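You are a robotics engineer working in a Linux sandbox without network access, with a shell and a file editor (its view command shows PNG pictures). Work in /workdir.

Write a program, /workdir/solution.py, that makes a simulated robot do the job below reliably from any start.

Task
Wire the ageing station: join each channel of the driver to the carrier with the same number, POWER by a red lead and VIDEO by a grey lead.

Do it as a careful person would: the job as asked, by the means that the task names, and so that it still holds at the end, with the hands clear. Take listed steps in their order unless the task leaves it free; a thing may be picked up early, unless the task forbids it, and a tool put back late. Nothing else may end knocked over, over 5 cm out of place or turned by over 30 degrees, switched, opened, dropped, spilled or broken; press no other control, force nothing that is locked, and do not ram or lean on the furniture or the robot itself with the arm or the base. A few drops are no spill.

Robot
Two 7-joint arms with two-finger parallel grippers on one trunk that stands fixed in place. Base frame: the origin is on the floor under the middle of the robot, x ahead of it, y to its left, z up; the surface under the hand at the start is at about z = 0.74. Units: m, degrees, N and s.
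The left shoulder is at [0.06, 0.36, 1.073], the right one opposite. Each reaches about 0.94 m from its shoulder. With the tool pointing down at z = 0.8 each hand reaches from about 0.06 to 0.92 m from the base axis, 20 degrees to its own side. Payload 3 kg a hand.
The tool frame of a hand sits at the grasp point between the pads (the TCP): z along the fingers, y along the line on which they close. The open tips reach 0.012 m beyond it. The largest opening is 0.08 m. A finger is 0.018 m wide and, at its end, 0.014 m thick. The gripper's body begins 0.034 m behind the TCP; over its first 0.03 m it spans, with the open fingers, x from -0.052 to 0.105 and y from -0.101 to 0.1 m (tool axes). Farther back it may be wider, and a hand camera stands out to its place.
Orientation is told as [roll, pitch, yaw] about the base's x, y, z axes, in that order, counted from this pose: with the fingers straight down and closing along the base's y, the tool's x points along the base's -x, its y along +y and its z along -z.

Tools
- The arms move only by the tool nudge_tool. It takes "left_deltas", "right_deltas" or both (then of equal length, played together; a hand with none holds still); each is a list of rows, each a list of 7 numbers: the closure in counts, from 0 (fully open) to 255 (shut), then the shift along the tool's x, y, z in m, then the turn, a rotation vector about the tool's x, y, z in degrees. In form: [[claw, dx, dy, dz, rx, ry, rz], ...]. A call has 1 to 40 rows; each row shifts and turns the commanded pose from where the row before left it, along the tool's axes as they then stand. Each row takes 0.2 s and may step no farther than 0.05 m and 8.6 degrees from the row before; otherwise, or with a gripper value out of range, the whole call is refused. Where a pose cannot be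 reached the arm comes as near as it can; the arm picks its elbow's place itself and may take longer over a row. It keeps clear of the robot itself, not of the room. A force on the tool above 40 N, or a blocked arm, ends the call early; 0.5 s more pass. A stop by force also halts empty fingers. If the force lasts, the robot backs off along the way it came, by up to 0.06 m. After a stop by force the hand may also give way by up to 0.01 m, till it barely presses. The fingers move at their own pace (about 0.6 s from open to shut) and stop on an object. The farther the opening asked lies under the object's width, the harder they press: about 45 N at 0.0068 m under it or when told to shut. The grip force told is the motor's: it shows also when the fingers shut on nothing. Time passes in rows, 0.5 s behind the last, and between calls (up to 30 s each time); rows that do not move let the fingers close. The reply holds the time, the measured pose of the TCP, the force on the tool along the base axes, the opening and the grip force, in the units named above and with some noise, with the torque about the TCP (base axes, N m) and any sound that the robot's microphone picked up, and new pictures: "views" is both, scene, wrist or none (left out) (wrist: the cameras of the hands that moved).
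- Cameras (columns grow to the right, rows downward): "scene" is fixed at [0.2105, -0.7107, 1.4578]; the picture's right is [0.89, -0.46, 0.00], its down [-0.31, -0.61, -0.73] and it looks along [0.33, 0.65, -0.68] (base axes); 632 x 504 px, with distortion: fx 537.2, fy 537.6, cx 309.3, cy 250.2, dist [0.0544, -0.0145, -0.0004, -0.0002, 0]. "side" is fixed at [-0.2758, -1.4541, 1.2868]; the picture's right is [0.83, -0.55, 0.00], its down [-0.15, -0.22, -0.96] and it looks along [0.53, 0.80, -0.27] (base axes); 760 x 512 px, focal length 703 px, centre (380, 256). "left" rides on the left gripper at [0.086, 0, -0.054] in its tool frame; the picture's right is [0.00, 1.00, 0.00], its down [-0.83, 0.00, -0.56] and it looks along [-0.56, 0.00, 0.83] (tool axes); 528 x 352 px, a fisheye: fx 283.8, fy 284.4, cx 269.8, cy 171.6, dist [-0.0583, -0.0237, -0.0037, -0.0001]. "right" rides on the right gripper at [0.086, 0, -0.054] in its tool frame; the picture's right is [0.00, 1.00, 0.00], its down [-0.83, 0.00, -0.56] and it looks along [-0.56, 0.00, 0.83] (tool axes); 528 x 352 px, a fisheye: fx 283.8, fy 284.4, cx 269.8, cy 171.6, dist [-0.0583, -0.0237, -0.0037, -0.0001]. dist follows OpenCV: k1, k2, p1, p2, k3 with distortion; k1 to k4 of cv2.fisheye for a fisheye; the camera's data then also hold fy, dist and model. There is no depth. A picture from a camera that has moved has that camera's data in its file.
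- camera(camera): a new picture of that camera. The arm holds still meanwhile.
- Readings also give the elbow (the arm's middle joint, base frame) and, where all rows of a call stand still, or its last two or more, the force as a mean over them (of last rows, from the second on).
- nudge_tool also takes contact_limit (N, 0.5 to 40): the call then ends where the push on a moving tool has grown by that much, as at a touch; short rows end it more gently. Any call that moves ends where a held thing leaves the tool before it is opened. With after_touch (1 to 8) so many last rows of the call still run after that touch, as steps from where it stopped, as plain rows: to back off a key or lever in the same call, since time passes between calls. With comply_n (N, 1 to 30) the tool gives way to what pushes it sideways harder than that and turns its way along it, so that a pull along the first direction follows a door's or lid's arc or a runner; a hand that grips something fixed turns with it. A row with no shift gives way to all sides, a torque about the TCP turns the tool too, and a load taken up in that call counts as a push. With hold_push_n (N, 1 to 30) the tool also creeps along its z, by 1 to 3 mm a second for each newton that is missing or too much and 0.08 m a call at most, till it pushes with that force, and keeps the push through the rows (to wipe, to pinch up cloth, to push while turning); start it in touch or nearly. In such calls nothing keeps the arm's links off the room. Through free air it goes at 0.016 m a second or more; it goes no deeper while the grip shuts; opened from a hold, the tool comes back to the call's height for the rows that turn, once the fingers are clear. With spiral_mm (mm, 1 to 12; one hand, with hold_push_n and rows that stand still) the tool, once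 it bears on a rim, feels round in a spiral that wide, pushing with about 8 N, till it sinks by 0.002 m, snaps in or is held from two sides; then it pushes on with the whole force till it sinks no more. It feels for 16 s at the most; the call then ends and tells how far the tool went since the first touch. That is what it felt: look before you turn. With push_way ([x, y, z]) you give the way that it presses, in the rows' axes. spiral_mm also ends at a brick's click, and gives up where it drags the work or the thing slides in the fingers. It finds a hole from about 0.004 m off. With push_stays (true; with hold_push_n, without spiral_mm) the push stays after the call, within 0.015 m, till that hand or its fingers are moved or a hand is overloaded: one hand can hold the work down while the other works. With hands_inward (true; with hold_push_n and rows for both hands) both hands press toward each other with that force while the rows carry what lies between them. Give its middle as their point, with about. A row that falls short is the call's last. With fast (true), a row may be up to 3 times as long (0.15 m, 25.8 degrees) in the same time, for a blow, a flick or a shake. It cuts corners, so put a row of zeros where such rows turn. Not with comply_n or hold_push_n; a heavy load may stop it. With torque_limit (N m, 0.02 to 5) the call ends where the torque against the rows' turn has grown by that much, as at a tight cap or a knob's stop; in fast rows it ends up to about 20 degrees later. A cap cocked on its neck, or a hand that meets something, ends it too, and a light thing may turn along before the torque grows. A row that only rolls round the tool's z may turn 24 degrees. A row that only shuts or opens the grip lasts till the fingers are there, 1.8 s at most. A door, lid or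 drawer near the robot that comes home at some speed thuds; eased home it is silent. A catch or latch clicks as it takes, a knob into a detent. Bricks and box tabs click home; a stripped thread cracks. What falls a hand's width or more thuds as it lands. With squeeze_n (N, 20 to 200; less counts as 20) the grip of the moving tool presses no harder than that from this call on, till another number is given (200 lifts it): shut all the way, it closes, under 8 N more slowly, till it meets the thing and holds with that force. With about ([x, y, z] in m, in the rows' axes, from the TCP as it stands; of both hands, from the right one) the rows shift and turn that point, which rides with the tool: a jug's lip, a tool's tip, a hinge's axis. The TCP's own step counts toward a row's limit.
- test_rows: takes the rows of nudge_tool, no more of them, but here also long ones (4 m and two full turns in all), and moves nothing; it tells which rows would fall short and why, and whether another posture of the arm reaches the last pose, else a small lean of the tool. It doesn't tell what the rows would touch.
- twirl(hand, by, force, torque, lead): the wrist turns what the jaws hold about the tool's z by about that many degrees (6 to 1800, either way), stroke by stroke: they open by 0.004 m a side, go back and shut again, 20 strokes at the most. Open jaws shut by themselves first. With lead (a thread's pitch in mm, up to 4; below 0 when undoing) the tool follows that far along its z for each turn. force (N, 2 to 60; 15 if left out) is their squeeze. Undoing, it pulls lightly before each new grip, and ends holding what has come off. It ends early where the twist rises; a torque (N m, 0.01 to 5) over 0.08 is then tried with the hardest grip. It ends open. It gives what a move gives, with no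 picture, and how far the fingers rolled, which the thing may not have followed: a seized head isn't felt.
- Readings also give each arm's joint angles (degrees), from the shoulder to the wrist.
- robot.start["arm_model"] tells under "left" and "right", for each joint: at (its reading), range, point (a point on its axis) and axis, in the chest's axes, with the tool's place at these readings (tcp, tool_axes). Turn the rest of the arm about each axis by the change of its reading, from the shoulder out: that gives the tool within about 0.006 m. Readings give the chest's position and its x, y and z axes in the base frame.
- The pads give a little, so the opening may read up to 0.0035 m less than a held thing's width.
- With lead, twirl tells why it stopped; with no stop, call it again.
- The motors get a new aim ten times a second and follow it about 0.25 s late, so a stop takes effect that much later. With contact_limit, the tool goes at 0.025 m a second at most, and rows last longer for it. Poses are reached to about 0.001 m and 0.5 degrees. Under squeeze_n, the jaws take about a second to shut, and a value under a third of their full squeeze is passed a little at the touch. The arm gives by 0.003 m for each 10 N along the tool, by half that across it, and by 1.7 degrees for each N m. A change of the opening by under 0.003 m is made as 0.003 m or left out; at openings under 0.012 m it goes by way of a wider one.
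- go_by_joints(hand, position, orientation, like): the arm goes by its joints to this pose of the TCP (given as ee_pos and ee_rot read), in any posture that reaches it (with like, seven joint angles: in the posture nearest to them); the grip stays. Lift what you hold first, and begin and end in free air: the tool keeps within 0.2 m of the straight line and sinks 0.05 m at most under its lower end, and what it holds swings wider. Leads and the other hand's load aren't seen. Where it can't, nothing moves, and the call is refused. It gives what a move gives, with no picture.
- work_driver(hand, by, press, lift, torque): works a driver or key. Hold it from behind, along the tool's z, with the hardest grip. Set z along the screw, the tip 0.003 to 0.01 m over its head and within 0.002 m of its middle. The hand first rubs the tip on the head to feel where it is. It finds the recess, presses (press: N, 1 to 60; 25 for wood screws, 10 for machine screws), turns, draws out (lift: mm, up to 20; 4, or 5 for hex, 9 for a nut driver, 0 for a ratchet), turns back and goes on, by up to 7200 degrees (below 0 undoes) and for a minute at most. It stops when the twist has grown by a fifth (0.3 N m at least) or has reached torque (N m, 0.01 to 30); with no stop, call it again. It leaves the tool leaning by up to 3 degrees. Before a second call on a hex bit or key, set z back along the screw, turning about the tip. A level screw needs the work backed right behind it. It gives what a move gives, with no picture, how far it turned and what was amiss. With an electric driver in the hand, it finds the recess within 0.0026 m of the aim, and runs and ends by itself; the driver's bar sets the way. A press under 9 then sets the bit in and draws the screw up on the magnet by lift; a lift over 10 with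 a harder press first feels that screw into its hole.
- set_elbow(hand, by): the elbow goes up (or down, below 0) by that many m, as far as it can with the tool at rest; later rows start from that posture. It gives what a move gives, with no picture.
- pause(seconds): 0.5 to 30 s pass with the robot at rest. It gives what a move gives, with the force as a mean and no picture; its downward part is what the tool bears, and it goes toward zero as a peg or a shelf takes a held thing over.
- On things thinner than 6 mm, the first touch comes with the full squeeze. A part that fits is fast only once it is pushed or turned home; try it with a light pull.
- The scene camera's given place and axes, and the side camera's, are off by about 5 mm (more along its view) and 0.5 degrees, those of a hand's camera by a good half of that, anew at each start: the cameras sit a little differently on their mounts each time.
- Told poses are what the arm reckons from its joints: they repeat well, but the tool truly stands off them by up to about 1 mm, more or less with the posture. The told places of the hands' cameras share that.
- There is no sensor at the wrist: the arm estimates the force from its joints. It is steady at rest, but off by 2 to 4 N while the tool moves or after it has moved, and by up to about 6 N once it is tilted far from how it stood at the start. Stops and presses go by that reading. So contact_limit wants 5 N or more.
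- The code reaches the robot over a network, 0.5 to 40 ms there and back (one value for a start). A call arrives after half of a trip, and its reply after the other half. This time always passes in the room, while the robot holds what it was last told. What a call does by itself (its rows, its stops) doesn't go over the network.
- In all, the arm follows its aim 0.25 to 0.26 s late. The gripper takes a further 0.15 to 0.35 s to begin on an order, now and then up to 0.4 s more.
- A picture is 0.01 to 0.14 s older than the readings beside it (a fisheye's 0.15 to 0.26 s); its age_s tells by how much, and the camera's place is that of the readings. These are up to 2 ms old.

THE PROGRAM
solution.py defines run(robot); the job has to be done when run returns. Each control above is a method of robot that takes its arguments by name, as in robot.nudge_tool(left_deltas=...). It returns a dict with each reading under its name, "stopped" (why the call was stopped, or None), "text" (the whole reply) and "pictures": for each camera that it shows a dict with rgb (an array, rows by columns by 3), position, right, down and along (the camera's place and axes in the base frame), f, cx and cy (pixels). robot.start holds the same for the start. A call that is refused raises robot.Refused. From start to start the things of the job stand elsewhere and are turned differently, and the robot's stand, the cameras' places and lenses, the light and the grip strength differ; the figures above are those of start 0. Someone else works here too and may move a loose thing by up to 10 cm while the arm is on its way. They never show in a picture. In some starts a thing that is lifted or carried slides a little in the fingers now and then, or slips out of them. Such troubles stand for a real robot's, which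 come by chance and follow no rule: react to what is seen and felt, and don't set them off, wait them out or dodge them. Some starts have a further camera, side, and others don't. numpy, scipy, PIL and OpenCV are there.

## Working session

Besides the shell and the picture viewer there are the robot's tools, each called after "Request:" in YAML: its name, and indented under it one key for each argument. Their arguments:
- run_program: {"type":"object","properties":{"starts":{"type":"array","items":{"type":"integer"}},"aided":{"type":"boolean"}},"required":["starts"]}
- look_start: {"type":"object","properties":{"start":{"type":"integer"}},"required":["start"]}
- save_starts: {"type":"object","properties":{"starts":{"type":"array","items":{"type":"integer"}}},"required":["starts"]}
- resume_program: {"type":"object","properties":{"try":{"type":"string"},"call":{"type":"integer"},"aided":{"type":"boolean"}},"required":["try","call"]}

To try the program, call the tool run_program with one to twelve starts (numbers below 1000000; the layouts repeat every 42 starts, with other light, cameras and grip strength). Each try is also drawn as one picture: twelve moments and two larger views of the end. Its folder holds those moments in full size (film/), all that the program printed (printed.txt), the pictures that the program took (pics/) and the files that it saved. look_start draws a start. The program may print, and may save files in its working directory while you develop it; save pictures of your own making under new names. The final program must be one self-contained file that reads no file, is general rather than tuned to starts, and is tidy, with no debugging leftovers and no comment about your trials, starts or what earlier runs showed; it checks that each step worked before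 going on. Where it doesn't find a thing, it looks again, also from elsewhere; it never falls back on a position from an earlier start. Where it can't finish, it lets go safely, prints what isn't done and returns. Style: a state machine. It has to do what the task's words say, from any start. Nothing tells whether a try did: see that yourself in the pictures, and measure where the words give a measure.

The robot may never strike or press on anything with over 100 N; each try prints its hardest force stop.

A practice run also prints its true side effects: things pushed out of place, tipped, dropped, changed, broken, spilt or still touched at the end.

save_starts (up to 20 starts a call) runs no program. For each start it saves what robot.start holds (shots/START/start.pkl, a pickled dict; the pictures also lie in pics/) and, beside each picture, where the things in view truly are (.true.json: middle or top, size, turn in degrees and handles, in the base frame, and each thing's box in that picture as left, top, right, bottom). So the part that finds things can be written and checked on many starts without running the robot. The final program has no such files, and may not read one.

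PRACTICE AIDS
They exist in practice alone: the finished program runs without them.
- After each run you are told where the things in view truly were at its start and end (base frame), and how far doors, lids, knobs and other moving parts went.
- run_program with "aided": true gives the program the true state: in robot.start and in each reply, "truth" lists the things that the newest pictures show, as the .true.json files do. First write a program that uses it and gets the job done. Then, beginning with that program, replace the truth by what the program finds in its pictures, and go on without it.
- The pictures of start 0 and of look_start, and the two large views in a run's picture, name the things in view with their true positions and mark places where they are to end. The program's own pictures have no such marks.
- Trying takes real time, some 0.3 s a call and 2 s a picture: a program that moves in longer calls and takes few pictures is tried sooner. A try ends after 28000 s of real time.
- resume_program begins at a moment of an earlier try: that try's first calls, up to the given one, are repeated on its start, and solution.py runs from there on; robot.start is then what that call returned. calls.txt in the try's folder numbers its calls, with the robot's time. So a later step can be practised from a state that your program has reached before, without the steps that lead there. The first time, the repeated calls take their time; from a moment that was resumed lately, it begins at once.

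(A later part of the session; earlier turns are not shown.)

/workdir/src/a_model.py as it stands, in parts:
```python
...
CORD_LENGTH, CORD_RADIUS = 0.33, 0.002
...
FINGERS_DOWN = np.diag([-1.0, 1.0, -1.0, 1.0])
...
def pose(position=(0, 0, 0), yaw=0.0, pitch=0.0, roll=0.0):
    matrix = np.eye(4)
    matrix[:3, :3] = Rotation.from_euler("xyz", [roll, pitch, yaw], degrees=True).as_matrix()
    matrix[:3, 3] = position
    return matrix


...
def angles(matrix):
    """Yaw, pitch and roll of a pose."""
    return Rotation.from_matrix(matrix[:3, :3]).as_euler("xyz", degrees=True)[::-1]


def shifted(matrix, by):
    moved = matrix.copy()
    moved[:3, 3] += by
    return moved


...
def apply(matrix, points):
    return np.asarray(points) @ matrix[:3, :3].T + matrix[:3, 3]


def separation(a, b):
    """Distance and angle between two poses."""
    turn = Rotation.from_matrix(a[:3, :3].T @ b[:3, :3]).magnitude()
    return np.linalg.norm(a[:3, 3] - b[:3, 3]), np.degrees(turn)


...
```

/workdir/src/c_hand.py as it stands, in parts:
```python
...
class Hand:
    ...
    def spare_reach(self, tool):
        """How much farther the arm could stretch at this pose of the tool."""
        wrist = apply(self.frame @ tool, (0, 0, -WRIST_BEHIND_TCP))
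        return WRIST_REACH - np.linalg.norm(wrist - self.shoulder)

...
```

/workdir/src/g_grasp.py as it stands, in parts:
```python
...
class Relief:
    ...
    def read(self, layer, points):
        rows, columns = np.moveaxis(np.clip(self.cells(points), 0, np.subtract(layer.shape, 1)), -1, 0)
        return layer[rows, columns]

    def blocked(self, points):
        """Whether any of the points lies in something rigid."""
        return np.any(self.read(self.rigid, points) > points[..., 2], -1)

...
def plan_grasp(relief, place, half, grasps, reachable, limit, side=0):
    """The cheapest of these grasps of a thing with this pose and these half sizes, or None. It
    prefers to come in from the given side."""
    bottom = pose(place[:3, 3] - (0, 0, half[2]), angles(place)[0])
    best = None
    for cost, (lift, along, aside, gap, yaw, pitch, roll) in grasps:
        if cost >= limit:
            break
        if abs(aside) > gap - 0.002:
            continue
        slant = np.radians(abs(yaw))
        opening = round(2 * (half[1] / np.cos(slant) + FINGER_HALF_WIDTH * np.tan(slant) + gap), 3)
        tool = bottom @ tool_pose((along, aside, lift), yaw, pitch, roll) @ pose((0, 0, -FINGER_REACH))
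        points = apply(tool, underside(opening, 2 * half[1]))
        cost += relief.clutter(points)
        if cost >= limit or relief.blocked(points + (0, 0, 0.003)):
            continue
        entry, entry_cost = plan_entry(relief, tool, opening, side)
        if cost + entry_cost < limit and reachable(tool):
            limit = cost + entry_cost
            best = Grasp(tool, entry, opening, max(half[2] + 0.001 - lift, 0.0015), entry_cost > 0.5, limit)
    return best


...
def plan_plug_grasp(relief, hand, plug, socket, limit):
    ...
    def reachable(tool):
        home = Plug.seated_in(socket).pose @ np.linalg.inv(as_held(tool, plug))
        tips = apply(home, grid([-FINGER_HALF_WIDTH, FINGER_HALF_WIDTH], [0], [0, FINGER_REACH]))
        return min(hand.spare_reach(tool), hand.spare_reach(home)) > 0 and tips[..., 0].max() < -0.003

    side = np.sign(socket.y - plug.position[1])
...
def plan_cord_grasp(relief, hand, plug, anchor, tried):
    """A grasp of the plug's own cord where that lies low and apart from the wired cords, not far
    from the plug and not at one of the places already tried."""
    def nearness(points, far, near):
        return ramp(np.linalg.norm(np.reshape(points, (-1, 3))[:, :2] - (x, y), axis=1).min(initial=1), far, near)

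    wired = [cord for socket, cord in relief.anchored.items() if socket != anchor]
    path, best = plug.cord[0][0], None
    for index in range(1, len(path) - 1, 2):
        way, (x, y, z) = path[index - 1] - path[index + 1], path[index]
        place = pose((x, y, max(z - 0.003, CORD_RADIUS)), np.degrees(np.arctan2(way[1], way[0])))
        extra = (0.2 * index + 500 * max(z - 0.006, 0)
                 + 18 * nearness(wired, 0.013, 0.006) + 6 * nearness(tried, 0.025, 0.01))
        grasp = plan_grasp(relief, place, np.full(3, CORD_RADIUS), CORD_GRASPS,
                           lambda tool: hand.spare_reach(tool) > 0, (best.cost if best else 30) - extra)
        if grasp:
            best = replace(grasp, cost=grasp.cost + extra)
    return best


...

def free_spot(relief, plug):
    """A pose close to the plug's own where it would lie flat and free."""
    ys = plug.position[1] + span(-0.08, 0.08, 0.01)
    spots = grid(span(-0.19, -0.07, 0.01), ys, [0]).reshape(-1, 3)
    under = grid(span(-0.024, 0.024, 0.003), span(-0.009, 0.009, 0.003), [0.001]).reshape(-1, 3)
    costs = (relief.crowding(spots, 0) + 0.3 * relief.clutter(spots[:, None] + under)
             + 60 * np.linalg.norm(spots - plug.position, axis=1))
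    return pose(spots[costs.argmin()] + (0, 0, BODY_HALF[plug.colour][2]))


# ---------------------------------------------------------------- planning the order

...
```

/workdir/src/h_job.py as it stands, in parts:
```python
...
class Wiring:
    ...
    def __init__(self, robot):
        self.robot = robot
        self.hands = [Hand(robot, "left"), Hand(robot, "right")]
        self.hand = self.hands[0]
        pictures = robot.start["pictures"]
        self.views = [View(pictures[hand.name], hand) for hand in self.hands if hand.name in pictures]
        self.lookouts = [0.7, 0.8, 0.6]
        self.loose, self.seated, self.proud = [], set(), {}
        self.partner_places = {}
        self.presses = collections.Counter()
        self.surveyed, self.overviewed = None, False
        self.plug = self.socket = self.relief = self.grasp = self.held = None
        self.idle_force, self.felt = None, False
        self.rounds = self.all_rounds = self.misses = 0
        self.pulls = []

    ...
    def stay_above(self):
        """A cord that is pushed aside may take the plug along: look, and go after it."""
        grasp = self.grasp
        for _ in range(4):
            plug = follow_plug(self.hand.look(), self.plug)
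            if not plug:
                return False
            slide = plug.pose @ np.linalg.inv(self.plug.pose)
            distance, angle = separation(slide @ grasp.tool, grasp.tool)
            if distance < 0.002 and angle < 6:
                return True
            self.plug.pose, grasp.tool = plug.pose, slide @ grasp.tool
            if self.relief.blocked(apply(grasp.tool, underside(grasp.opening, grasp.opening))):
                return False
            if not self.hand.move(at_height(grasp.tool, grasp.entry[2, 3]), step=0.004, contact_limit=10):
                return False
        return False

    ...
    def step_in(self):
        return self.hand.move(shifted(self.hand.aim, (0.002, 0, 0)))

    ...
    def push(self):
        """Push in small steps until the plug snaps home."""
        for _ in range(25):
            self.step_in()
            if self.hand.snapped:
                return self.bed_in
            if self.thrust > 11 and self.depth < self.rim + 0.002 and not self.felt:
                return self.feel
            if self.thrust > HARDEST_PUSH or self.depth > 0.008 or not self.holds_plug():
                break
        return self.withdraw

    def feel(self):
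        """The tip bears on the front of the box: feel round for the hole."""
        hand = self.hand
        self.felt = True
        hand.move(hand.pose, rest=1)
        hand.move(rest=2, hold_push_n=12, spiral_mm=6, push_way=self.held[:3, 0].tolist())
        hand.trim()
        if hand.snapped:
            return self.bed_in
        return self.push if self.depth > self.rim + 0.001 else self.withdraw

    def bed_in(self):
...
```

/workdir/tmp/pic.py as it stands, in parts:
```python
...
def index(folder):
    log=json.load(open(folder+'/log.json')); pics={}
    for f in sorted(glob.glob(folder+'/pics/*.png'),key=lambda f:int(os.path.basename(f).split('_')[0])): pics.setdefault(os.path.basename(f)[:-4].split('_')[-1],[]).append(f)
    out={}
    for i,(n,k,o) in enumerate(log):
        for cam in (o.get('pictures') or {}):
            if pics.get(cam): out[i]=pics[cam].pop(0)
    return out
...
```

```bash
cd /workdir; cat src/e_survey.py src/f_cord.py src/z_dev.py; cat tmp/resume.py; cat tmp/brief.sh; cat tmp/h1.py
```

```text
# ---------------------------------------------------------------- finding plugs and cords

SEEMS_HIGHER = {RED: 0.0008, GREY: 0.0017}


def miss_distance(origins, rays, centre, half):
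    """How far each ray passes from a box; below 0 where it goes through. Coordinates come first."""
    one, two = [1, 2, 0], [2, 0, 1]
    offset = origins - np.reshape(centre, (3, 1))
    moment = offset[one] * rays[two] - offset[two] * rays[one]
    width = abs(rays[one]) * half[two, None] + abs(rays[two]) * half[one, None]
    return ((abs(moment) - width) / np.sqrt(1.0001 - rays ** 2)).max(0)


@dataclass(eq=False)
class Plug:
    colour: str
    pose: np.ndarray
    match: float = 0.0
    trust: float = 2.0
    socket: Socket = None
    cord: tuple = None

    @classmethod
    def seated_in(cls, socket):
        return cls(socket.colour, pose((SEATED_X, socket.y, SOCKET_HEIGHT)), socket=socket)

    def settled(self):
        """The same plug, flat on the bench if it is seen to be nearly so. The shade under a plug
        makes it seem a little higher than it is."""
        _, pitch, _ = angles(self.pose)
        height = BODY_HALF[self.colour][2]
        z = self.position[2] - SEEMS_HIGHER[self.colour]
        flat = z < height + 0.002 and abs(pitch + 1.5) < 5
        place = (*self.position[:2], height if flat else z)
        return Plug(self.colour, pose(place, self.heading, 0 if flat else pitch + 1.5), self.match)

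    @property
    def position(self):
        return self.pose[:3, 3]

    @property
    def heading(self):
        return np.degrees(np.arctan2(self.pose[1, 0], self.pose[0, 0]))

    @property
    def top(self):
        return apply(self.pose, corners(-BODY_HALF[self.colour], BODY_HALF[self.colour]))[:, 2].max()

    @property
    def parts(self):
        """Middle and half size of the body, the boot, the root of the cord and the tip."""
        body, tip = BODY_HALF[self.colour], TIP_HALF[self.colour]
        return [((0, 0, 0), body), ((-0.019, 0, 0), np.array([0.005, 0.003, 0.003])),
                ((-0.028, 0, 0), np.array([0.004, 0.0017, 0.0017])), ((body[0] + tip[0], 0, 0), tip)]

    def is_among(self, plugs, tolerance=0.007):
        return any(plug.colour == self.colour and np.linalg.norm(plug.position - self.position) < tolerance
                   for plug in plugs)

    def overlaps(self, other):
        along, across, _ = abs(apply(np.linalg.inv(self.pose), other.position))
        return other.colour == self.colour and along < 0.022 and across < 0.009

    def misses(self, origins, rays):
        """For each part, how far each ray passes from it."""
        axes = self.pose[:3, :3].T
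        local = axes @ np.atleast_2d(origins - self.position).T, axes @ rays.T
        return np.array([miss_distance(*local, *part) for part in self.parts])

    def pixels(self, view, margin):
        """The flat indices of the pixels that look at the plug or within a margin of it."""
        rays, sight = view.rays.reshape(-1, 3), self.position - view.position
        near = np.flatnonzero(rays @ np.float32(sight) > np.sqrt(max(sight @ sight - 0.038 ** 2, 0)))
        return near[self.misses(view.position, rays[near]).min(0) < margin]


@functools.lru_cache(maxsize=None)
def body_pattern(colour, heading):
    """Weights that sum to 1 over a plug's body and to -0.6 over a ring around it."""
    steps = np.arange(-22, 23) * CELL
    local = abs(apply(pose(yaw=-heading), grid(steps, steps, [0]))[..., :2])
    outside = (local - BODY_HALF[colour][:2]).max(-1)
    body, ring = ramp(outside, 0.0005, -0.0005), ramp(abs(outside - 0.003), 0.0025, 0.0015)
    return np.float32(body / body.sum() - 0.6 * ring / ring.sum())


def occupancy(views, points, explained=()):
    """How surely each point lies in something red, and in something grey: two views must show that
    colour there and none the bench. What is explained by the given plugs counts only a little. High
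    up, where little can hide a thing, the other colour counts against it."""
    shown, clear, denied = 0, 0, 0
    for view in views:
        layers = np.dstack([view.layers[..., :3], view.layers[..., 1::-1]])
        for plug in explained:
            layers.reshape(-1, 5)[plug.pixels(view, 0.002), COLOURS.index(plug.colour)] *= 0.3
        sample = view.sample(layers, points)
        shown, denied = shown + sample[..., :2], denied + sample[..., 3:]
        clear = np.maximum(clear, sample[..., 2:3])
    shown -= 0.4 * denied * ramp(points[..., 2:], 0.012, 0.02)
    return np.clip(np.minimum(shown - 1, 1 - clear), 0, 1)


def fit_plug(views, guess, others=()):
    """The plug whose outline best explains all the views, starting from a guess."""
    own = COLOURS.index(guess.colour)
    rows = []
    for view in views:
        near = guess.pixels(view, 0.006)
        layers, rays = view.layers.reshape(-1, 4)[near], view.rays.reshape(-1, 3)[near]
        other = cv2.dilate(view.layers[..., 1 - own], disc(2)).ravel()[near]
        pixel = np.linalg.norm(guess.position - view.position) / view.focal[0]
        table = np.column_stack([np.tile([*view.position, pixel], (len(near), 1)), rays, layers[:, own]])
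        usable = (layers[:, 3] > 0) & (other < 0.4)
        for plug in others:
            usable &= (plug.misses(view.position, rays).min(0) > 0.001) | (layers[:, own] < 0.5)
        rows.append(table[usable])
    table = np.vstack(rows)
    origins, pixel, rays, seen = table[:, :3], table[:, 3], table[:, 4:7], table[:, 7]
    spread = np.array([0.004, 0.004, 0.003, 10, 6, 5, 0.3])

    def outline(values):
        *shift, yaw, pitch, roll, swell = values * spread
        plug = Plug(guess.colour, guess.pose @ pose(shift, yaw, pitch, roll))
        cover = ramp(plug.misses(origins, rays) / pixel - swell, 1.2, -1.2)
        plastic, metal = cover[:3].max(0), cover[3] * (guess.colour == GREY)
        return plug, np.clip(seen, np.maximum(plastic, metal / 2), np.maximum(plastic, metal)), cover[0]

    def errors(values):
        return np.append(outline(values)[1] - seen, values)

    plug, model, body = outline(optimize.least_squares(errors, 0 * spread, max_nfev=12, ftol=1e-3).x)
    lacking, extra = np.maximum(model - seen, 0).sum(), np.maximum(seen - model, 0).sum()
    plug.match = (body.sum() - 2 * lacking - 0.3 * extra) / (body.sum() + 20)
    plug.match -= 0.06 * trace_cord(views, plug, 0.03, 30)[1][0]
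    return plug


def shares(views, plug):
    """The shares of the plug's outline in which the views show its own colour and the bench."""
    *colours, bench, telling = sum(view.layers.reshape(-1, 4)[plug.pixels(view, 0)].sum(0) for view in views)
    return colours[COLOURS.index(plug.colour)] / (telling + 1), bench / (telling + 1)


def guess_plugs(colour, solid, points):
    """Rough poses of the plugs in a grid of occupancy. Each round erases what it has found, so that
    the next one sees the plugs that touch those."""
    columns = np.minimum(solid[..., :-2], solid[..., 2:])
    footprint = columns.max(-1)
    headings = np.arange(0, 180, 10)
    guesses = []
    for _ in range(3):
        fits = np.array([cv2.filter2D(footprint, -1, body_pattern(colour, heading))
                         for heading in headings])
        best = fits.max(0)
        for row, column in np.argwhere((best > 0.45) & (best == cv2.dilate(best, disc(20)))):
            if footprint[row, column] < 0.3:
                continue
            filled = columns[row, column]
            place = points[row, column, 1 + np.argmax(filled >= 0.8 * filled.max())]
            guesses.append(Plug(colour, pose(place, headings[fits[:, row, column].argmax()])))
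            local = apply(np.linalg.inv(guesses[-1].pose), points[:, :, 0])
            footprint[np.all(abs(local[..., :2]) < BODY_HALF[colour][:2] + (0.006, 0.001), -1)] = 0
    return guesses


def find_plugs(views, low, high, expected=()):
    """The loose plugs between two values of y. Those that are expected are also found half hidden."""
    points = grid(np.arange(-0.32, 0.14, CELL), np.arange(low - 0.03, high + 0.03, CELL),
                  np.arange(0.003, 0.025, 0.003))
    solid = occupancy(views, points)
    plugs = [plug for plug in expected if low < plug.position[1] < high and shares(views, plug)[1] < 0.28]
    plugs += [guess for index, colour in enumerate(COLOURS)
              for guess in guess_plugs(colour, solid[..., index], points)
              if not any(plug.overlaps(guess) for plug in plugs)]
    for index, guess in enumerate(plugs):
        close = neighbours(guess, plugs)
        fits = [fit_plug(views, Plug(guess.colour, guess.pose @ pose(yaw=flip)), close) for flip in (0, 180)]
        plugs[index] = max(fits, key=lambda plug: plug.match)
    for _ in range(2):
        plugs = [plug for plug in plugs if plug.match > 0.25]
        for index, plug in enumerate(plugs):
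            if neighbours(plug, plugs):
                plugs[index] = fit_plug(views, plug, neighbours(plug, plugs))
    return [plug for plug in plugs if plug.match > 0.35 and low < plug.position[1] < high]


def track_plugs(views, low, high, known, seated):
    """The loose plugs after a new look at those between two values of y. If there seem to be more
    than the job has, the most doubtful ones are left out."""
    found = find_plugs(views, low, high, known)
    for plug in found:
        plug.cord = trace_cord(views, plug)
        plug.trust = plug.match + shares(views, plug)[0] + 0.4 * plug.is_among(known, 0.01)

    def is_unchecked(plug):
        outside = max(low - plug.position[1], plug.position[1] - high)
        return outside > 0.08 or outside > -0.03 and shares(views, plug)[1] < 0.5

    unseen = [plug for plug in known if is_unchecked(plug) and not plug.is_among(found, 0.02)]
    ranked = sorted(found + unseen, key=lambda plug: -plug.trust)
    vacant = collections.Counter(socket.colour for socket in SOCKETS if socket not in seated)
    return [plug for colour in COLOURS
            for plug in [plug for plug in ranked if plug.colour == colour][:vacant[colour]]]


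def follow_plug(view, plug):
    """Where a plug that may have slid a little on the bench lies now, from one close view, or None."""
    fits = [fit_plug([view], Plug(plug.colour, plug.pose @ pose((0, aside, 0))))
            for aside in span(-0.018, 0.018, 0.006)]
    best = max(fits, key=lambda fit: fit.match)
    sight = best.position - view.position
    place = best.position + sight * (plug.position[2] - best.position[2]) / sight[2]
    return Plug(plug.colour, pose(place, best.heading, *angles(plug.pose)[1:])) if best.match > 0.2 else None


def gap_at(views, socket):
    """How far the plug in this socket seems to stand out, or None if the socket is empty."""
    near = sorted(views, key=lambda view: abs(view.position[1] - socket.y))[:5]
    plug = fit_plug(near, Plug.seated_in(socket))
    return SEATED_X - plug.position[0] if plug.match > -0.8 else None


def neighbours(plug, plugs):
    return [other for other in plugs if other is not plug and other.colour == plug.colour
            and np.linalg.norm(other.position - plug.position) < 0.038]


CORD_STEP = 0.005


def cord_misfit(views, colour, points):
    """0 where all views put a cord of this colour, 1 where one of them denies it."""
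    red, grey, bench, telling = np.moveaxis([view.sample(view.soft_layers, points) for view in views], -1, 0)
    own = (red if colour == RED else grey).sum(0)
    doubt = 0.45 * ramp(own, 2, 0) + 0.55 * ramp(own - 0.4 * telling.sum(0), 0, -1)
    return np.maximum(bench.max(0), doubt)


def trace_cord(views, plug, length=CORD_LENGTH / 2, beam=400):
    """The likeliest courses of a plug's cord: their points and their costs, from the best on."""
    turns = np.radians(grid([-22, -13, -6, 0, 6, 13, 22], [-9, 0, 9]).reshape(-1, 2))
    paths = apply(plug.pose, [[(-BOOT_END, 0, 0)]])
    courses = np.array([[np.radians(plug.heading + 180), np.arcsin(-plug.pose[2, 0])]])
    costs = np.zeros(1)
    for _ in range(round(length / CORD_STEP)):
        parents = np.repeat(np.arange(len(costs)), len(turns))
        courses = (courses[:, None] + turns).reshape(-1, 2)
        costs = (costs[:, None] + (turns ** 2) @ (2.0, 4.0)).ravel()
        yaw, climb = courses.T
        way = np.column_stack([np.cos(yaw) * np.cos(climb), np.sin(yaw) * np.cos(climb), np.sin(climb)])
        ends = paths[parents, -1] + CORD_STEP * way
        landed = ends[:, 2] < CORD_RADIUS
        ends[landed, 2], courses[landed, 1] = CORD_RADIUS, 0
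        costs += cord_misfit(views, plug.colour, ends) + 3 * ends[:, 2]
        order = np.argsort(costs)
        cells = np.round(np.column_stack([ends / (0.003, 0.003, 0.004), courses / (0.17, 0.3)]))
        kept = order[np.sort(np.unique(cells[order] @ 300.0 ** np.arange(5), return_index=True)[1])[:beam]]
        paths = np.concatenate([paths[parents[kept]], ends[kept, None]], axis=1)
        courses, costs = courses[kept], costs[kept]
    return paths, costs


def join_cost(first, second):
    """How badly two traced halves make one cord; near 0 if they do."""
    (paths_a, costs_a), (paths_b, costs_b) = first, second
    ways_a, ways_b = ((paths[:, -1] - paths[:, -2]) / CORD_STEP for paths in (paths_a, paths_b))
    gap = paths_b[None, :, -1] - paths_a[:, None, -1]
    along = np.sum(gap * ways_a[:, None], -1)
    across = np.linalg.norm(gap - along[..., None] * ways_a[:, None], axis=-1)
    bend = np.linalg.norm(ways_a[:, None] + ways_b, axis=-1)
    detour = (costs_a - costs_a[0])[:, None] + costs_b - costs_b[0]
    return np.min(detour + across / 0.004 + abs(along) / 0.008 + 2 * bend)


def pair_up(ends, cost):
    """The cheapest way to join these ends two by two: its cost, and the pairs."""
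    if len(ends) < 2:
        return 15.0 * len(ends), []
    first, *rest = ends
    total, pairs = pair_up(rest, cost)
    best = total + 15.0, pairs
    for other in rest:
        if cost(first, other) < 30:
            total, pairs = pair_up([end for end in rest if end is not other], cost)
            if total + cost(first, other) < best[0]:
                best = total + cost(first, other), [(first, other), *pairs]
    return best


import json, time, pickle
def _plain(o):
    if isinstance(o, dict): return {k: _plain(v) for k, v in o.items() if k != 'rgb'}
    if isinstance(o, (list, tuple)): return [_plain(v) for v in o]
    if isinstance(o, np.ndarray): return o.tolist()
    if isinstance(o, np.generic): return o.item()
    return o
NOTES = []
def note(*a): NOTES.append(' '.join(map(str, a)))
def pl(p): return '%s(%d,%d,%.1f y%d p%d r%d m%.2f)' % (p.colour[0], *(p.position * 1000), *angles(p.pose), p.match)
def ps(m): return '(%.1f,%.1f,%.1f y%.1f p%.1f r%.1f)' % (*(m[:3, 3] * 1000), *angles(m))
def sk(s): return ('D' if s.on_driver else 'C') + str(s.channel + 1) + s.colour[0]
class Recorder:
    def __init__(self, robot):
        self._r = robot; self.start = robot.start; self.Refused = robot.Refused
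        if 'arm_model' not in self.start: print('NO ARM MODEL', list(self.start))
        self.log = [('start', {}, _plain(robot.start))]; self.time = 0
    def __getattr__(self, name):
        def call(**k):
            o = getattr(self._r, name)(**k)
            self.log.append((name, _plain(k), {a: b for a, b in _plain(o).items() if a != 'text'} | {'text': o['text'] if 'spiral_mm' in k else ' '.join(l for l in o['text'].split('\n') if 'heard' in l)}))
            self.time = o.get('time', self.time)
            if o.get('stopped'): note('     STOP', len(self.log) - 1, o['stopped'])
            if 'heard' in o['text'] and 'snap' not in o['text']: note('     HEARD', len(self.log) - 1, self.log[-1][2]['text'])
            return o
        return call
HOOK = CAL = None
def LOOK(w): pass
_follow = follow_plug
def follow_plug(view, plug):
    found = _follow(view, plug); note('     FOLLOW', len(REC[0].log) - 1, pl(plug), '->', found and pl(found)); return found
REC = []

def run(robot):
    np.set_printoptions(precision=4, suppress=True, linewidth=200)
    rec = Recorder(robot); REC.append(rec)
    w = Wiring(rec); state = w.locate; counts = {}
    if CAL:
        for h in w.hands: h.frame, h.mount, h.carrier_offsets = map(np.array, CAL[h.name])
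        state = w.overview; json.dump(CAL, open('cal.json', 'w'))
    try:
        while state:
            n0, t0, name = len(rec.log), time.process_time(), state.__name__
            if HOOK:
                state = HOOK(w, name, n0) or state; name = state.__name__
            counts[name] = counts.get(name, 0) + 1
            state = state()
            if name == 'pick' and state == w.carry or name == 'line_up': LOOK(w)
            h = w.hand; info = ''
            if name in ('overview', 'survey'): info = '%d+%d ' % (len(w.loose), len(w.seated)) + ' '.join(pl(p) for p in sorted(w.loose, key=lambda p: -p.position[1]) if name == 'overview' or abs(p.position[1] - w.surveyed) < 0.2) + ' proud ' * bool(w.proud) + ' '.join('%s %.1f' % (sk(k), v * 1000) for k, v in w.proud.items())
            if name == 'choose' and state in (w.survey, w.approach): info = '%s %s -> %s' % (h.name, pl(w.plug), sk(w.socket))
            if name in ('approach', 'pull_free'): info = pl(w.plug) + (' grasp %s o%.0f c%.1f s%.0f' % (ps(w.grasp.tool @ FINGERS_DOWN), w.grasp.opening * 1000, w.grasp.cost, (w.grasp.entry - w.grasp.tool)[1, 3] * 1000) if w.grasp else ' no grasp')
            if name in ('pick', 'pull_free'): info += ' w%.1f' % (h.opening * 1000)
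            if name == 'pick': info += ' held %s' % ps(FINGERS_DOWN @ w.held) if state == w.carry else ' FAILED at %s' % ps(h.pose @ FINGERS_DOWN)
            if name in ('push', 'feel', 'line_up', 'bed_in', 'press_home'):
                R = [r for r in rec.log[n0:] if r[0] == 'nudge_tool']; R = [r for r in R if h.name + '_deltas' in r[1]]; x1 = R[-1][2][h.name + '_ee_pos'][0]
                info = ' '.join('%.1f:%.0f' % ((w.depth - w.rim + r[2][h.name + '_ee_pos'][0] - x1) * 1000, -r[2][h.name + '_wrist_force'][0]) for r in R) + ' off %s' % ((h.pose - w.tool_for(0))[1:3, 3] * 1000).round(1) + ' SNAP' * h.snapped
            note('%d-%d t%.0f cpu%.0f %s: %s' % (n0, len(rec.log) - 1, rec.time, time.process_time() - t0, name, info))
    finally:
        print('seated', len(w.seated), {k: v for k, v in counts.items() if k not in ('locate', 'calibrate', 'choose', 'release', 'finish', 'survey', 'approach', 'rise', 'line_up', 'push', 'bed_in', 'report')})
        if not hasattr(type(robot), 'replay'):
            json.dump(rec.log, open('log.json', 'w'))
            open('notes.txt', 'w').write('\n'.join(NOTES) + '\n')
"""resume.py run [extra code file]: build solution.py that starts at overview with that run's calibration."""
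exec(open('/workdir/tmp/cases.py').read())
L=Log('/workdir/runs/'+sys.argv[1],globals())
cal={n:(h.frame.tolist(),h.mount.tolist(),h.carrier_offsets.tolist()) for n,h in L.hands.items()}
src=''.join(open(f).read() for f in sorted(glob.glob('/workdir/src/[a-z]_*.py')))
src+='\nCAL = %r\n'%cal+(open(sys.argv[2]).read() if len(sys.argv)>2 else '')
open('/workdir/solution.py','w').write(src)
#!/bin/sh
# brief.sh folder from to
awk -v a=$2 -v b=$3 '{n=($1=="STOP"||$1=="HEARD"||$1=="FOLLOW"||$1=="DROP")?$2+0:$1+0} n>=a&&n<=b' runs/$1/notes.txt | grep -v " survey:\| carry: $\| release: $" | sed 's/ cpu[0-9]*//; s/stopped in row/row/; s/the force on the tool changed by as much.*/contact/; s/the force on the tool passed its limit at/LIMIT/; s/(the readings are.*//; s/ (left hand)//; s/ (right hand)//' | cut -c1-${4:-170} | awk '!/choose/ || (last!=$NF){print} /choose/{last=$NF}'
ROUNDS_IN_ALL = 22
def LOOK(w): w.hand.look()
```

```bash
cd /workdir; cat tmp/t20.py; python tmp/t20.py 2>&1 | cut -c1-200 | head -70; cat tmp/t19.py; cat tmp/cases.py
```

```text
import glob,re,numpy as np
A={0:[],1:[]}
for f in sorted(glob.glob('/workdir/runs/01[347]_*/notes.txt')):
    ls=[l for l in open(f) if re.match(r'\d+-\d+ ',l)]
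    for i,l in enumerate(ls):
        if ' push: ' in l and 'line_up' in ls[i-1]:
            idle=float(re.findall(r':(-?\d+)',ls[i-1].split('line_up:')[1])[-1])
            s=np.array(re.findall(r'(-?[\d.]+):(-?\d+)',l.split('push:')[1]),float); s[:,1]-=idle
            if s[:,1].max()<=11: continue
            a=np.argmax(s[:,1]>4); b=np.argmax(s[:,1]>11)
            A[int('feel' in ls[i+1])].append((round(s[b,0]-s[a,0],1),f[14:25],l.split('push:')[1][:60]))
for k in A:
    print('feel' if k else 'in',len(A[k]),[float(a[0]) for a in sorted(A[k])][:40])
for a in sorted(A[0])[:4]+sorted(A[1])[-6:]: print(a)
in 87 [0.8, 0.8, 1.0, 1.6, 1.6, 1.6, 1.6, 1.6, 1.7, 1.7, 1.8, 1.8, 1.8, 1.8, 1.8, 1.8, 1.8, 1.9, 1.9, 1.9, 2.0, 2.0, 2.0, 2.0, 2.1, 2.1, 2.1, 2.1, 2.3, 2.4, 2.4, 2.5, 2.5, 2.6, 2.7, 2.7, 2.8, 2.8, 2.9
feel 27 [0.0, 0.0, 0.0, 0.0, 0.0, 0.0, 0.0, 0.0, 0.0, 0.0, 0.0, 0.0, 0.0, 0.0, 0.0, 0.0, 0.0, 0.0, 0.1, 0.1, 0.1, 0.2, 0.2, 0.2, 0.4, 0.5, 1.4]
(np.float64(0.8), '014_start3/', ' -1.0:2 0.4:1 1.6:3 2.3:6 5.3:4 6.2:10 6.7:12 7.0:17 9.3:18 ')
(np.float64(0.8), '014_start7/', ' -1.5:0 0.5:-0 1.4:4 2.6:10 3.4:13 4.0:16 5.1:21 7.6:19 9.3:')
(np.float64(1.0), '014_start11', ' -1.3:1 0.2:3 1.3:5 3.7:4 4.5:8 5.5:13 6.5:17 9.6:12 off [-0')
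(np.float64(1.6), '014_start0/', ' -1.0:1 0.9:4 1.9:5 4.4:6 5.3:8 6.2:11 6.9:14 9.6:12 11.3:13')
(np.float64(0.2), '014_start4/', ' -2.0:-1 -1.8:5 -1.6:10 off [-1.2 -0.1]\n')
(np.float64(0.2), '014_start4/', ' -2.4:-0 -1.7:5 -1.7:10 -1.5:16 off [-1. -1.]\n')
(np.float64(0.2), '014_start5/', ' -1.8:2 -0.9:6 -0.9:11 -0.7:16 off [ 0.1 -1.3]\n')
(np.float64(0.4), '014_start3/', ' -8.7:3 -8.6:9 -8.2:16 off [ 1.1 -0.6]\n')
(np.float64(0.5), '014_start3/', ' -1.9:-2 -1.3:4 -0.8:9 -0.8:14 off [0.9 1.7]\n')
(np.float64(1.4), '017_start0/', ' -3.5:7 -2.8:11 -1.8:13 -1.4:16 off [ 0.  -0.1]\n')
exec(open('/workdir/tmp/cases.py').read())
L=Log('/workdir/runs/017_start0',globals())
for call,txt in ((74,'r(-113,-65,7.2 y51 p-1 r-3 m0.82)'),(77,'r(-113,-65,7.2 y51 p-1 r-3 m0.82)'),(81,'r(-113,-65,7.2 y51 p-1 r-3 m0.82)'),(155,'r(-43,344,5.9 y-16 p-1 r0 m0.77)'),(159,'r(-43,344,5.9 y-16 p-1 r0 m0.77)')):
    v=L.view(call); p=parse_plugs(txt)[0]; f=fit_plug([v],p); print(call,(apply(np.linalg.inv(p.pose),f.position)*1e3).round(1),pl(f))
rows=[]
for a,b in ((99,107),(108,138)):
    vs=L.views(a,b); y=-0.07
    points = grid(np.arange(-0.32, 0.14, CELL), np.arange(y-0.13, y+0.13, CELL), np.arange(0.003, 0.025, 0.003))
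    solid=occupancy(vs,points); gs=guess_plugs(RED,solid[...,0],points)
    print('guesses',[pl(g) for g in gs],'fits',[[pl(fit_plug(vs,Plug(RED,g.pose@pose(yaw=f)),neighbours(g,gs))) for f in (0,180)] for g in gs])
    p=fit_plug(vs,Plug(RED,pose((-0.1257,-0.073,0.015),30))); print('direct',pl(p),shares(vs,p))
    rows.append(crops(vs,p.position,[p],r=45,s=4,n=4))
w=max(r.shape[1] for r in rows); save(np.vstack([np.pad(r,((0,0),(0,w-r.shape[1]),(0,0))) for r in rows]))
"""Collect each approach of logged tries: the survey's and the approach's views, the plug, the seated sockets."""
exec(open('/workdir/tmp/dev.py').read())
from logviews import Log
import re
def S(n): return Socket(int(n[1])-1,RED if n[2]=='r' else GREY,n[0]=='D')
pl=lambda p:'%s(%d,%d,%.1f y%d p%d r%d m%.2f)' % (p.colour[0], *(p.position * 1000), *angles(p.pose), p.match)
ps_=lambda m:'(%.0f,%.0f,%.1f y%.0f p%.0f r%.0f)' % (*(m[:3, 3] * 1000), *angles(m@FINGERS_DOWN))
def parse_plugs(t): return [Plug(RED if c=='r' else GREY,pose(np.array([x,y,z],float)/1e3,float(a),float(b),float(r)),float(m)) for c,x,y,z,a,b,r,m in re.findall(r'([rg])\((-?\d+),(-?\d+),(-?[\d.]+) y(-?\d+) p(-?\d+) r(-?\d+) m(-?[\d.]+)\)',t)]
def approaches(run):
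    seated=[];out=[]
    for l in open(f'/workdir/runs/{run}/notes.txt'):
        m=re.match(r'(\d+)-(\d+) t\d+ cpu\d+ (\w+): (.*)',l)
        if not m: continue
        a,b,name,t=int(m[1]),int(m[2]),m[3],m[4]
        if name=='survey': first,loose=a,parse_plugs(t)
        if name=='choose' and '->' in t: sock=t.split()[-1]
        if name=='release': seated=seated+[sock]
        if name=='approach': out.append(dict(run=run,a=first,b=b,plug=parse_plugs(t)[0],loose=loose,sock=S(sock),seated=[S(n) for n in seated],text=t))
        if name in('pick','pull_free'): out[-1]['result']=name+t[-60:]*('FAILED' in t)
    return out
_logs={}
def views_of(c):
    if c['run'] not in _logs: _logs.clear(); _logs[c['run']]=Log('/workdir/runs/'+c['run'],globals())
    return _logs[c['run']].views(c['a'],c['b'])
def case(run,call): return [c for c in approaches(run) if c['b']>=call][0]
def setup(c):
    vs=views_of(c); others=[q for q in c['loose'] if q.colour!=c['plug'].colour or np.linalg.norm(q.position-c['plug'].position)>0.007]
    p=fit_plug(vs,c['plug'],neighbours(c['plug'],others)); p.cord=trace_cord(vs,p); return vs,p,others
def draw(relief,plug,g,extra=None,half=45,s=4):
    im=np.dstack([np.clip(relief.low/0.012,0,1)*255,(relief.raised>0)*np.where(relief.raised>relief.sweep_height+0.002,230,110),np.clip(relief.rigid/0.05,0,1)*200]).astype(np.uint8)
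    im=cv2.resize(im,None,fx=s,fy=s,interpolation=0)
    px=lambda p:np.int32(((p[...,:2]-relief.corner)/0.002+0.5)[...,::-1]*s)
    for c,h in plug.parts: cv2.polylines(im,[px(apply(plug.pose,corners(np.subtract(c,h),np.add(c,h))[[0,2,6,4]]))],True,(255,255,255),1)
    for gg,col in ((g,(255,255,0)),(extra,(255,0,255))):
      if gg:
        for T in (gg.tool,gg.entry):
            for lo,hi in gripper_boxes(gg.opening)[:2]: cv2.polylines(im,[px(apply(T,corners(lo,hi)[[1,3,7,5]]))],True,col,2 if T is gg.tool else 1)
    x,y=px(plug.position); im=np.pad(im,((half*s,)*2,(half*s,)*2,(0,0)))
    return im[y:y+2*half*s,x:x+2*half*s]
```

```bash
cd /workdir; python - <<'E'
import re
def sub(f,a,b):
    s=open(f).read(); assert s.count(a)==1,(f,a,s.count(a)); open(f,'w').write(s.replace(a,b))
H='src/h_job.py';G='src/g_grasp.py';S='src/e_survey.py'
sub(H,'''        """Push in small steps until the plug snaps home."""
        for _ in range(25):
            self.step_in()
            if self.hand.snapped:
                return self.bed_in
            if self.thrust > 11 and self.depth < self.rim + 0.002 and not self.felt:
                return self.feel
''','''        """Push in small steps until the plug snaps home. A tip that has missed the hole doesn't
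        advance as the force grows."""
        touch = np.inf
        for _ in range(25):
            self.step_in()
            if self.hand.snapped:
                return self.bed_in
            if self.thrust > 4:
                touch = min(touch, self.depth)
            if self.thrust > 11 and self.depth < min(touch + 0.00065, self.rim + 0.004) and not self.felt:
                return self.feel
''')
sub(H,'''        if hand.snapped:
            return self.bed_in
        return self.push if self.depth > self.rim + 0.001 else self.withdraw
''','''        return self.bed_in if hand.snapped else self.push
''')
sub(H,'''            slide = plug.pose @ np.linalg.inv(self.plug.pose)
            distance, angle = separation(slide @ grasp.tool, grasp.tool)
            if distance < 0.002 and angle < 6:
                return True
            self.plug.pose, grasp.tool = plug.pose, slide @ grasp.tool
''','''            along, across, _ = abs(apply(np.linalg.inv(self.plug.pose), plug.position))
            if along < 0.004 and across < 0.002 and separation(plug.pose, self.plug.pose)[1] < 6:
                return True
            self.plug.pose, grasp.tool = plug.pose, plug.pose @ np.linalg.inv(self.plug.pose) @ grasp.tool
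''')
sub(H,'''        hand = self.hand
        tool = shifted(free_spot(self.relief, self.plug), (0, 0, 0.001)) @ np.linalg.inv(self.held)
''','''        """Lay the plug back where it was."""
        hand = self.hand
        tool = shifted(self.grasp.tool, (0, 0, 0.001))
''')
s=open(G).read(); a=s.index('def free_spot'); b=s.index('# ---------------------------------------------------------------- planning the order')
open(G,'w').write(s[:a]+s[b:])
sub(G,'relief.blocked(points + (0, 0, 0.003))','relief.blocked(points + (0, 0, 0.0005))')
sub(G,'''        return min(hand.spare_reach(tool), hand.spare_reach(home)) > 0 and tips[..., 0].max() < -0.003
''','''        return (min(hand.spare_reach(tool), hand.spare_reach(home)) > 0 and tips[..., 0].max() < -0.003
                and -30 < angles(home @ FINGERS_DOWN)[1] < 15)
''')
sub(G,'''        place = pose((x, y, max(z - 0.003, CORD_RADIUS)), np.degrees(np.arctan2(way[1], way[0])))
        extra = (0.2 * index + 500 * max(z - 0.006, 0)
''','''        if z > 0.016:
            continue
        place = pose((x, y, CORD_RADIUS), np.degrees(np.arctan2(way[1], way[0])))
        extra = (0.2 * index + 500 * max(z - 0.01, 0)
''')
E
grep -n "lift" src/g_grasp.py | head; python tmp/t19.py
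```

```text
122:PLUG_GRASPS = options(lift={0.002: 0, 0.0035: 0.3, 0.005: 0.8, 0.0065: 2},
128:CORD_GRASPS = options(lift={0: 0}, along={0: 0},
166:    for cost, (lift, along, aside, gap, yaw, pitch, roll) in grasps:
173:        tool = bottom @ tool_pose((along, aside, lift), yaw, pitch, roll) @ pose((0, 0, -FINGER_REACH))
181:            best = Grasp(tool, entry, opening, max(half[2] + 0.001 - lift, 0.0015), entry_cost > 0.5, limit)
74 [ 3.5  0.1 -5.3] r(-110,-62,2.0 y50 p-12 r-7 m0.39)
77 [ 1.   0.2 -3.1] r(-112,-64,4.1 y50 p-9 r-5 m0.76)
81 [-4.  -1.8  1.9] r(-114,-69,9.2 y42 p-10 r-3 m-2.03)
155 [ 5.1 -0.3 -5.1] r(-38,342,0.9 y-14 p-9 r0 m0.75)
159 [1.3 1.1 2.3] r(-41,344,8.2 y-20 p-11 r-12 m-6.43)
guesses ['r(-150,-142,6.0 y130 p0 r0 m0.00)', 'r(-126,-72,6.0 y0 p0 r0 m0.00)'] fits [['r(-150,-142,12.2 y125 p4 r0 m-0.36)', 'r(-150,-142,14.0 y-48 p3 r-5 m-0.26)'], ['r(-126,-73,13.2 y4 p13 r7 m0.07)', 'r(-129,-73,15.8 y-178 p-6 r-2 m0.19)']]
direct r(-127,-72,12.6 y35 p-8 r-2 m0.29) (np.float32(0.7306275), np.float32(0.21744354))
guesses ['r(-147,-154,12.0 y59 p0 r0 m0.00)', 'r(-126,-72,9.0 y170 p0 r0 m0.00)'] fits [['r(-147,-154,13.6 y66 p-8 r-11 m-0.06)', 'r(-148,-154,12.3 y-122 p16 r4 m-0.36)'], ['r(-128,-73,14.8 y178 p-14 r-13 m0.16)', 'r(-125,-73,12.9 y-1 p12 r12 m0.05)']]
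direct r(-127,-72,13.8 y34 p-5 r8 m0.15) (np.float32(0.69356436), np.float32(0.2223334))
```

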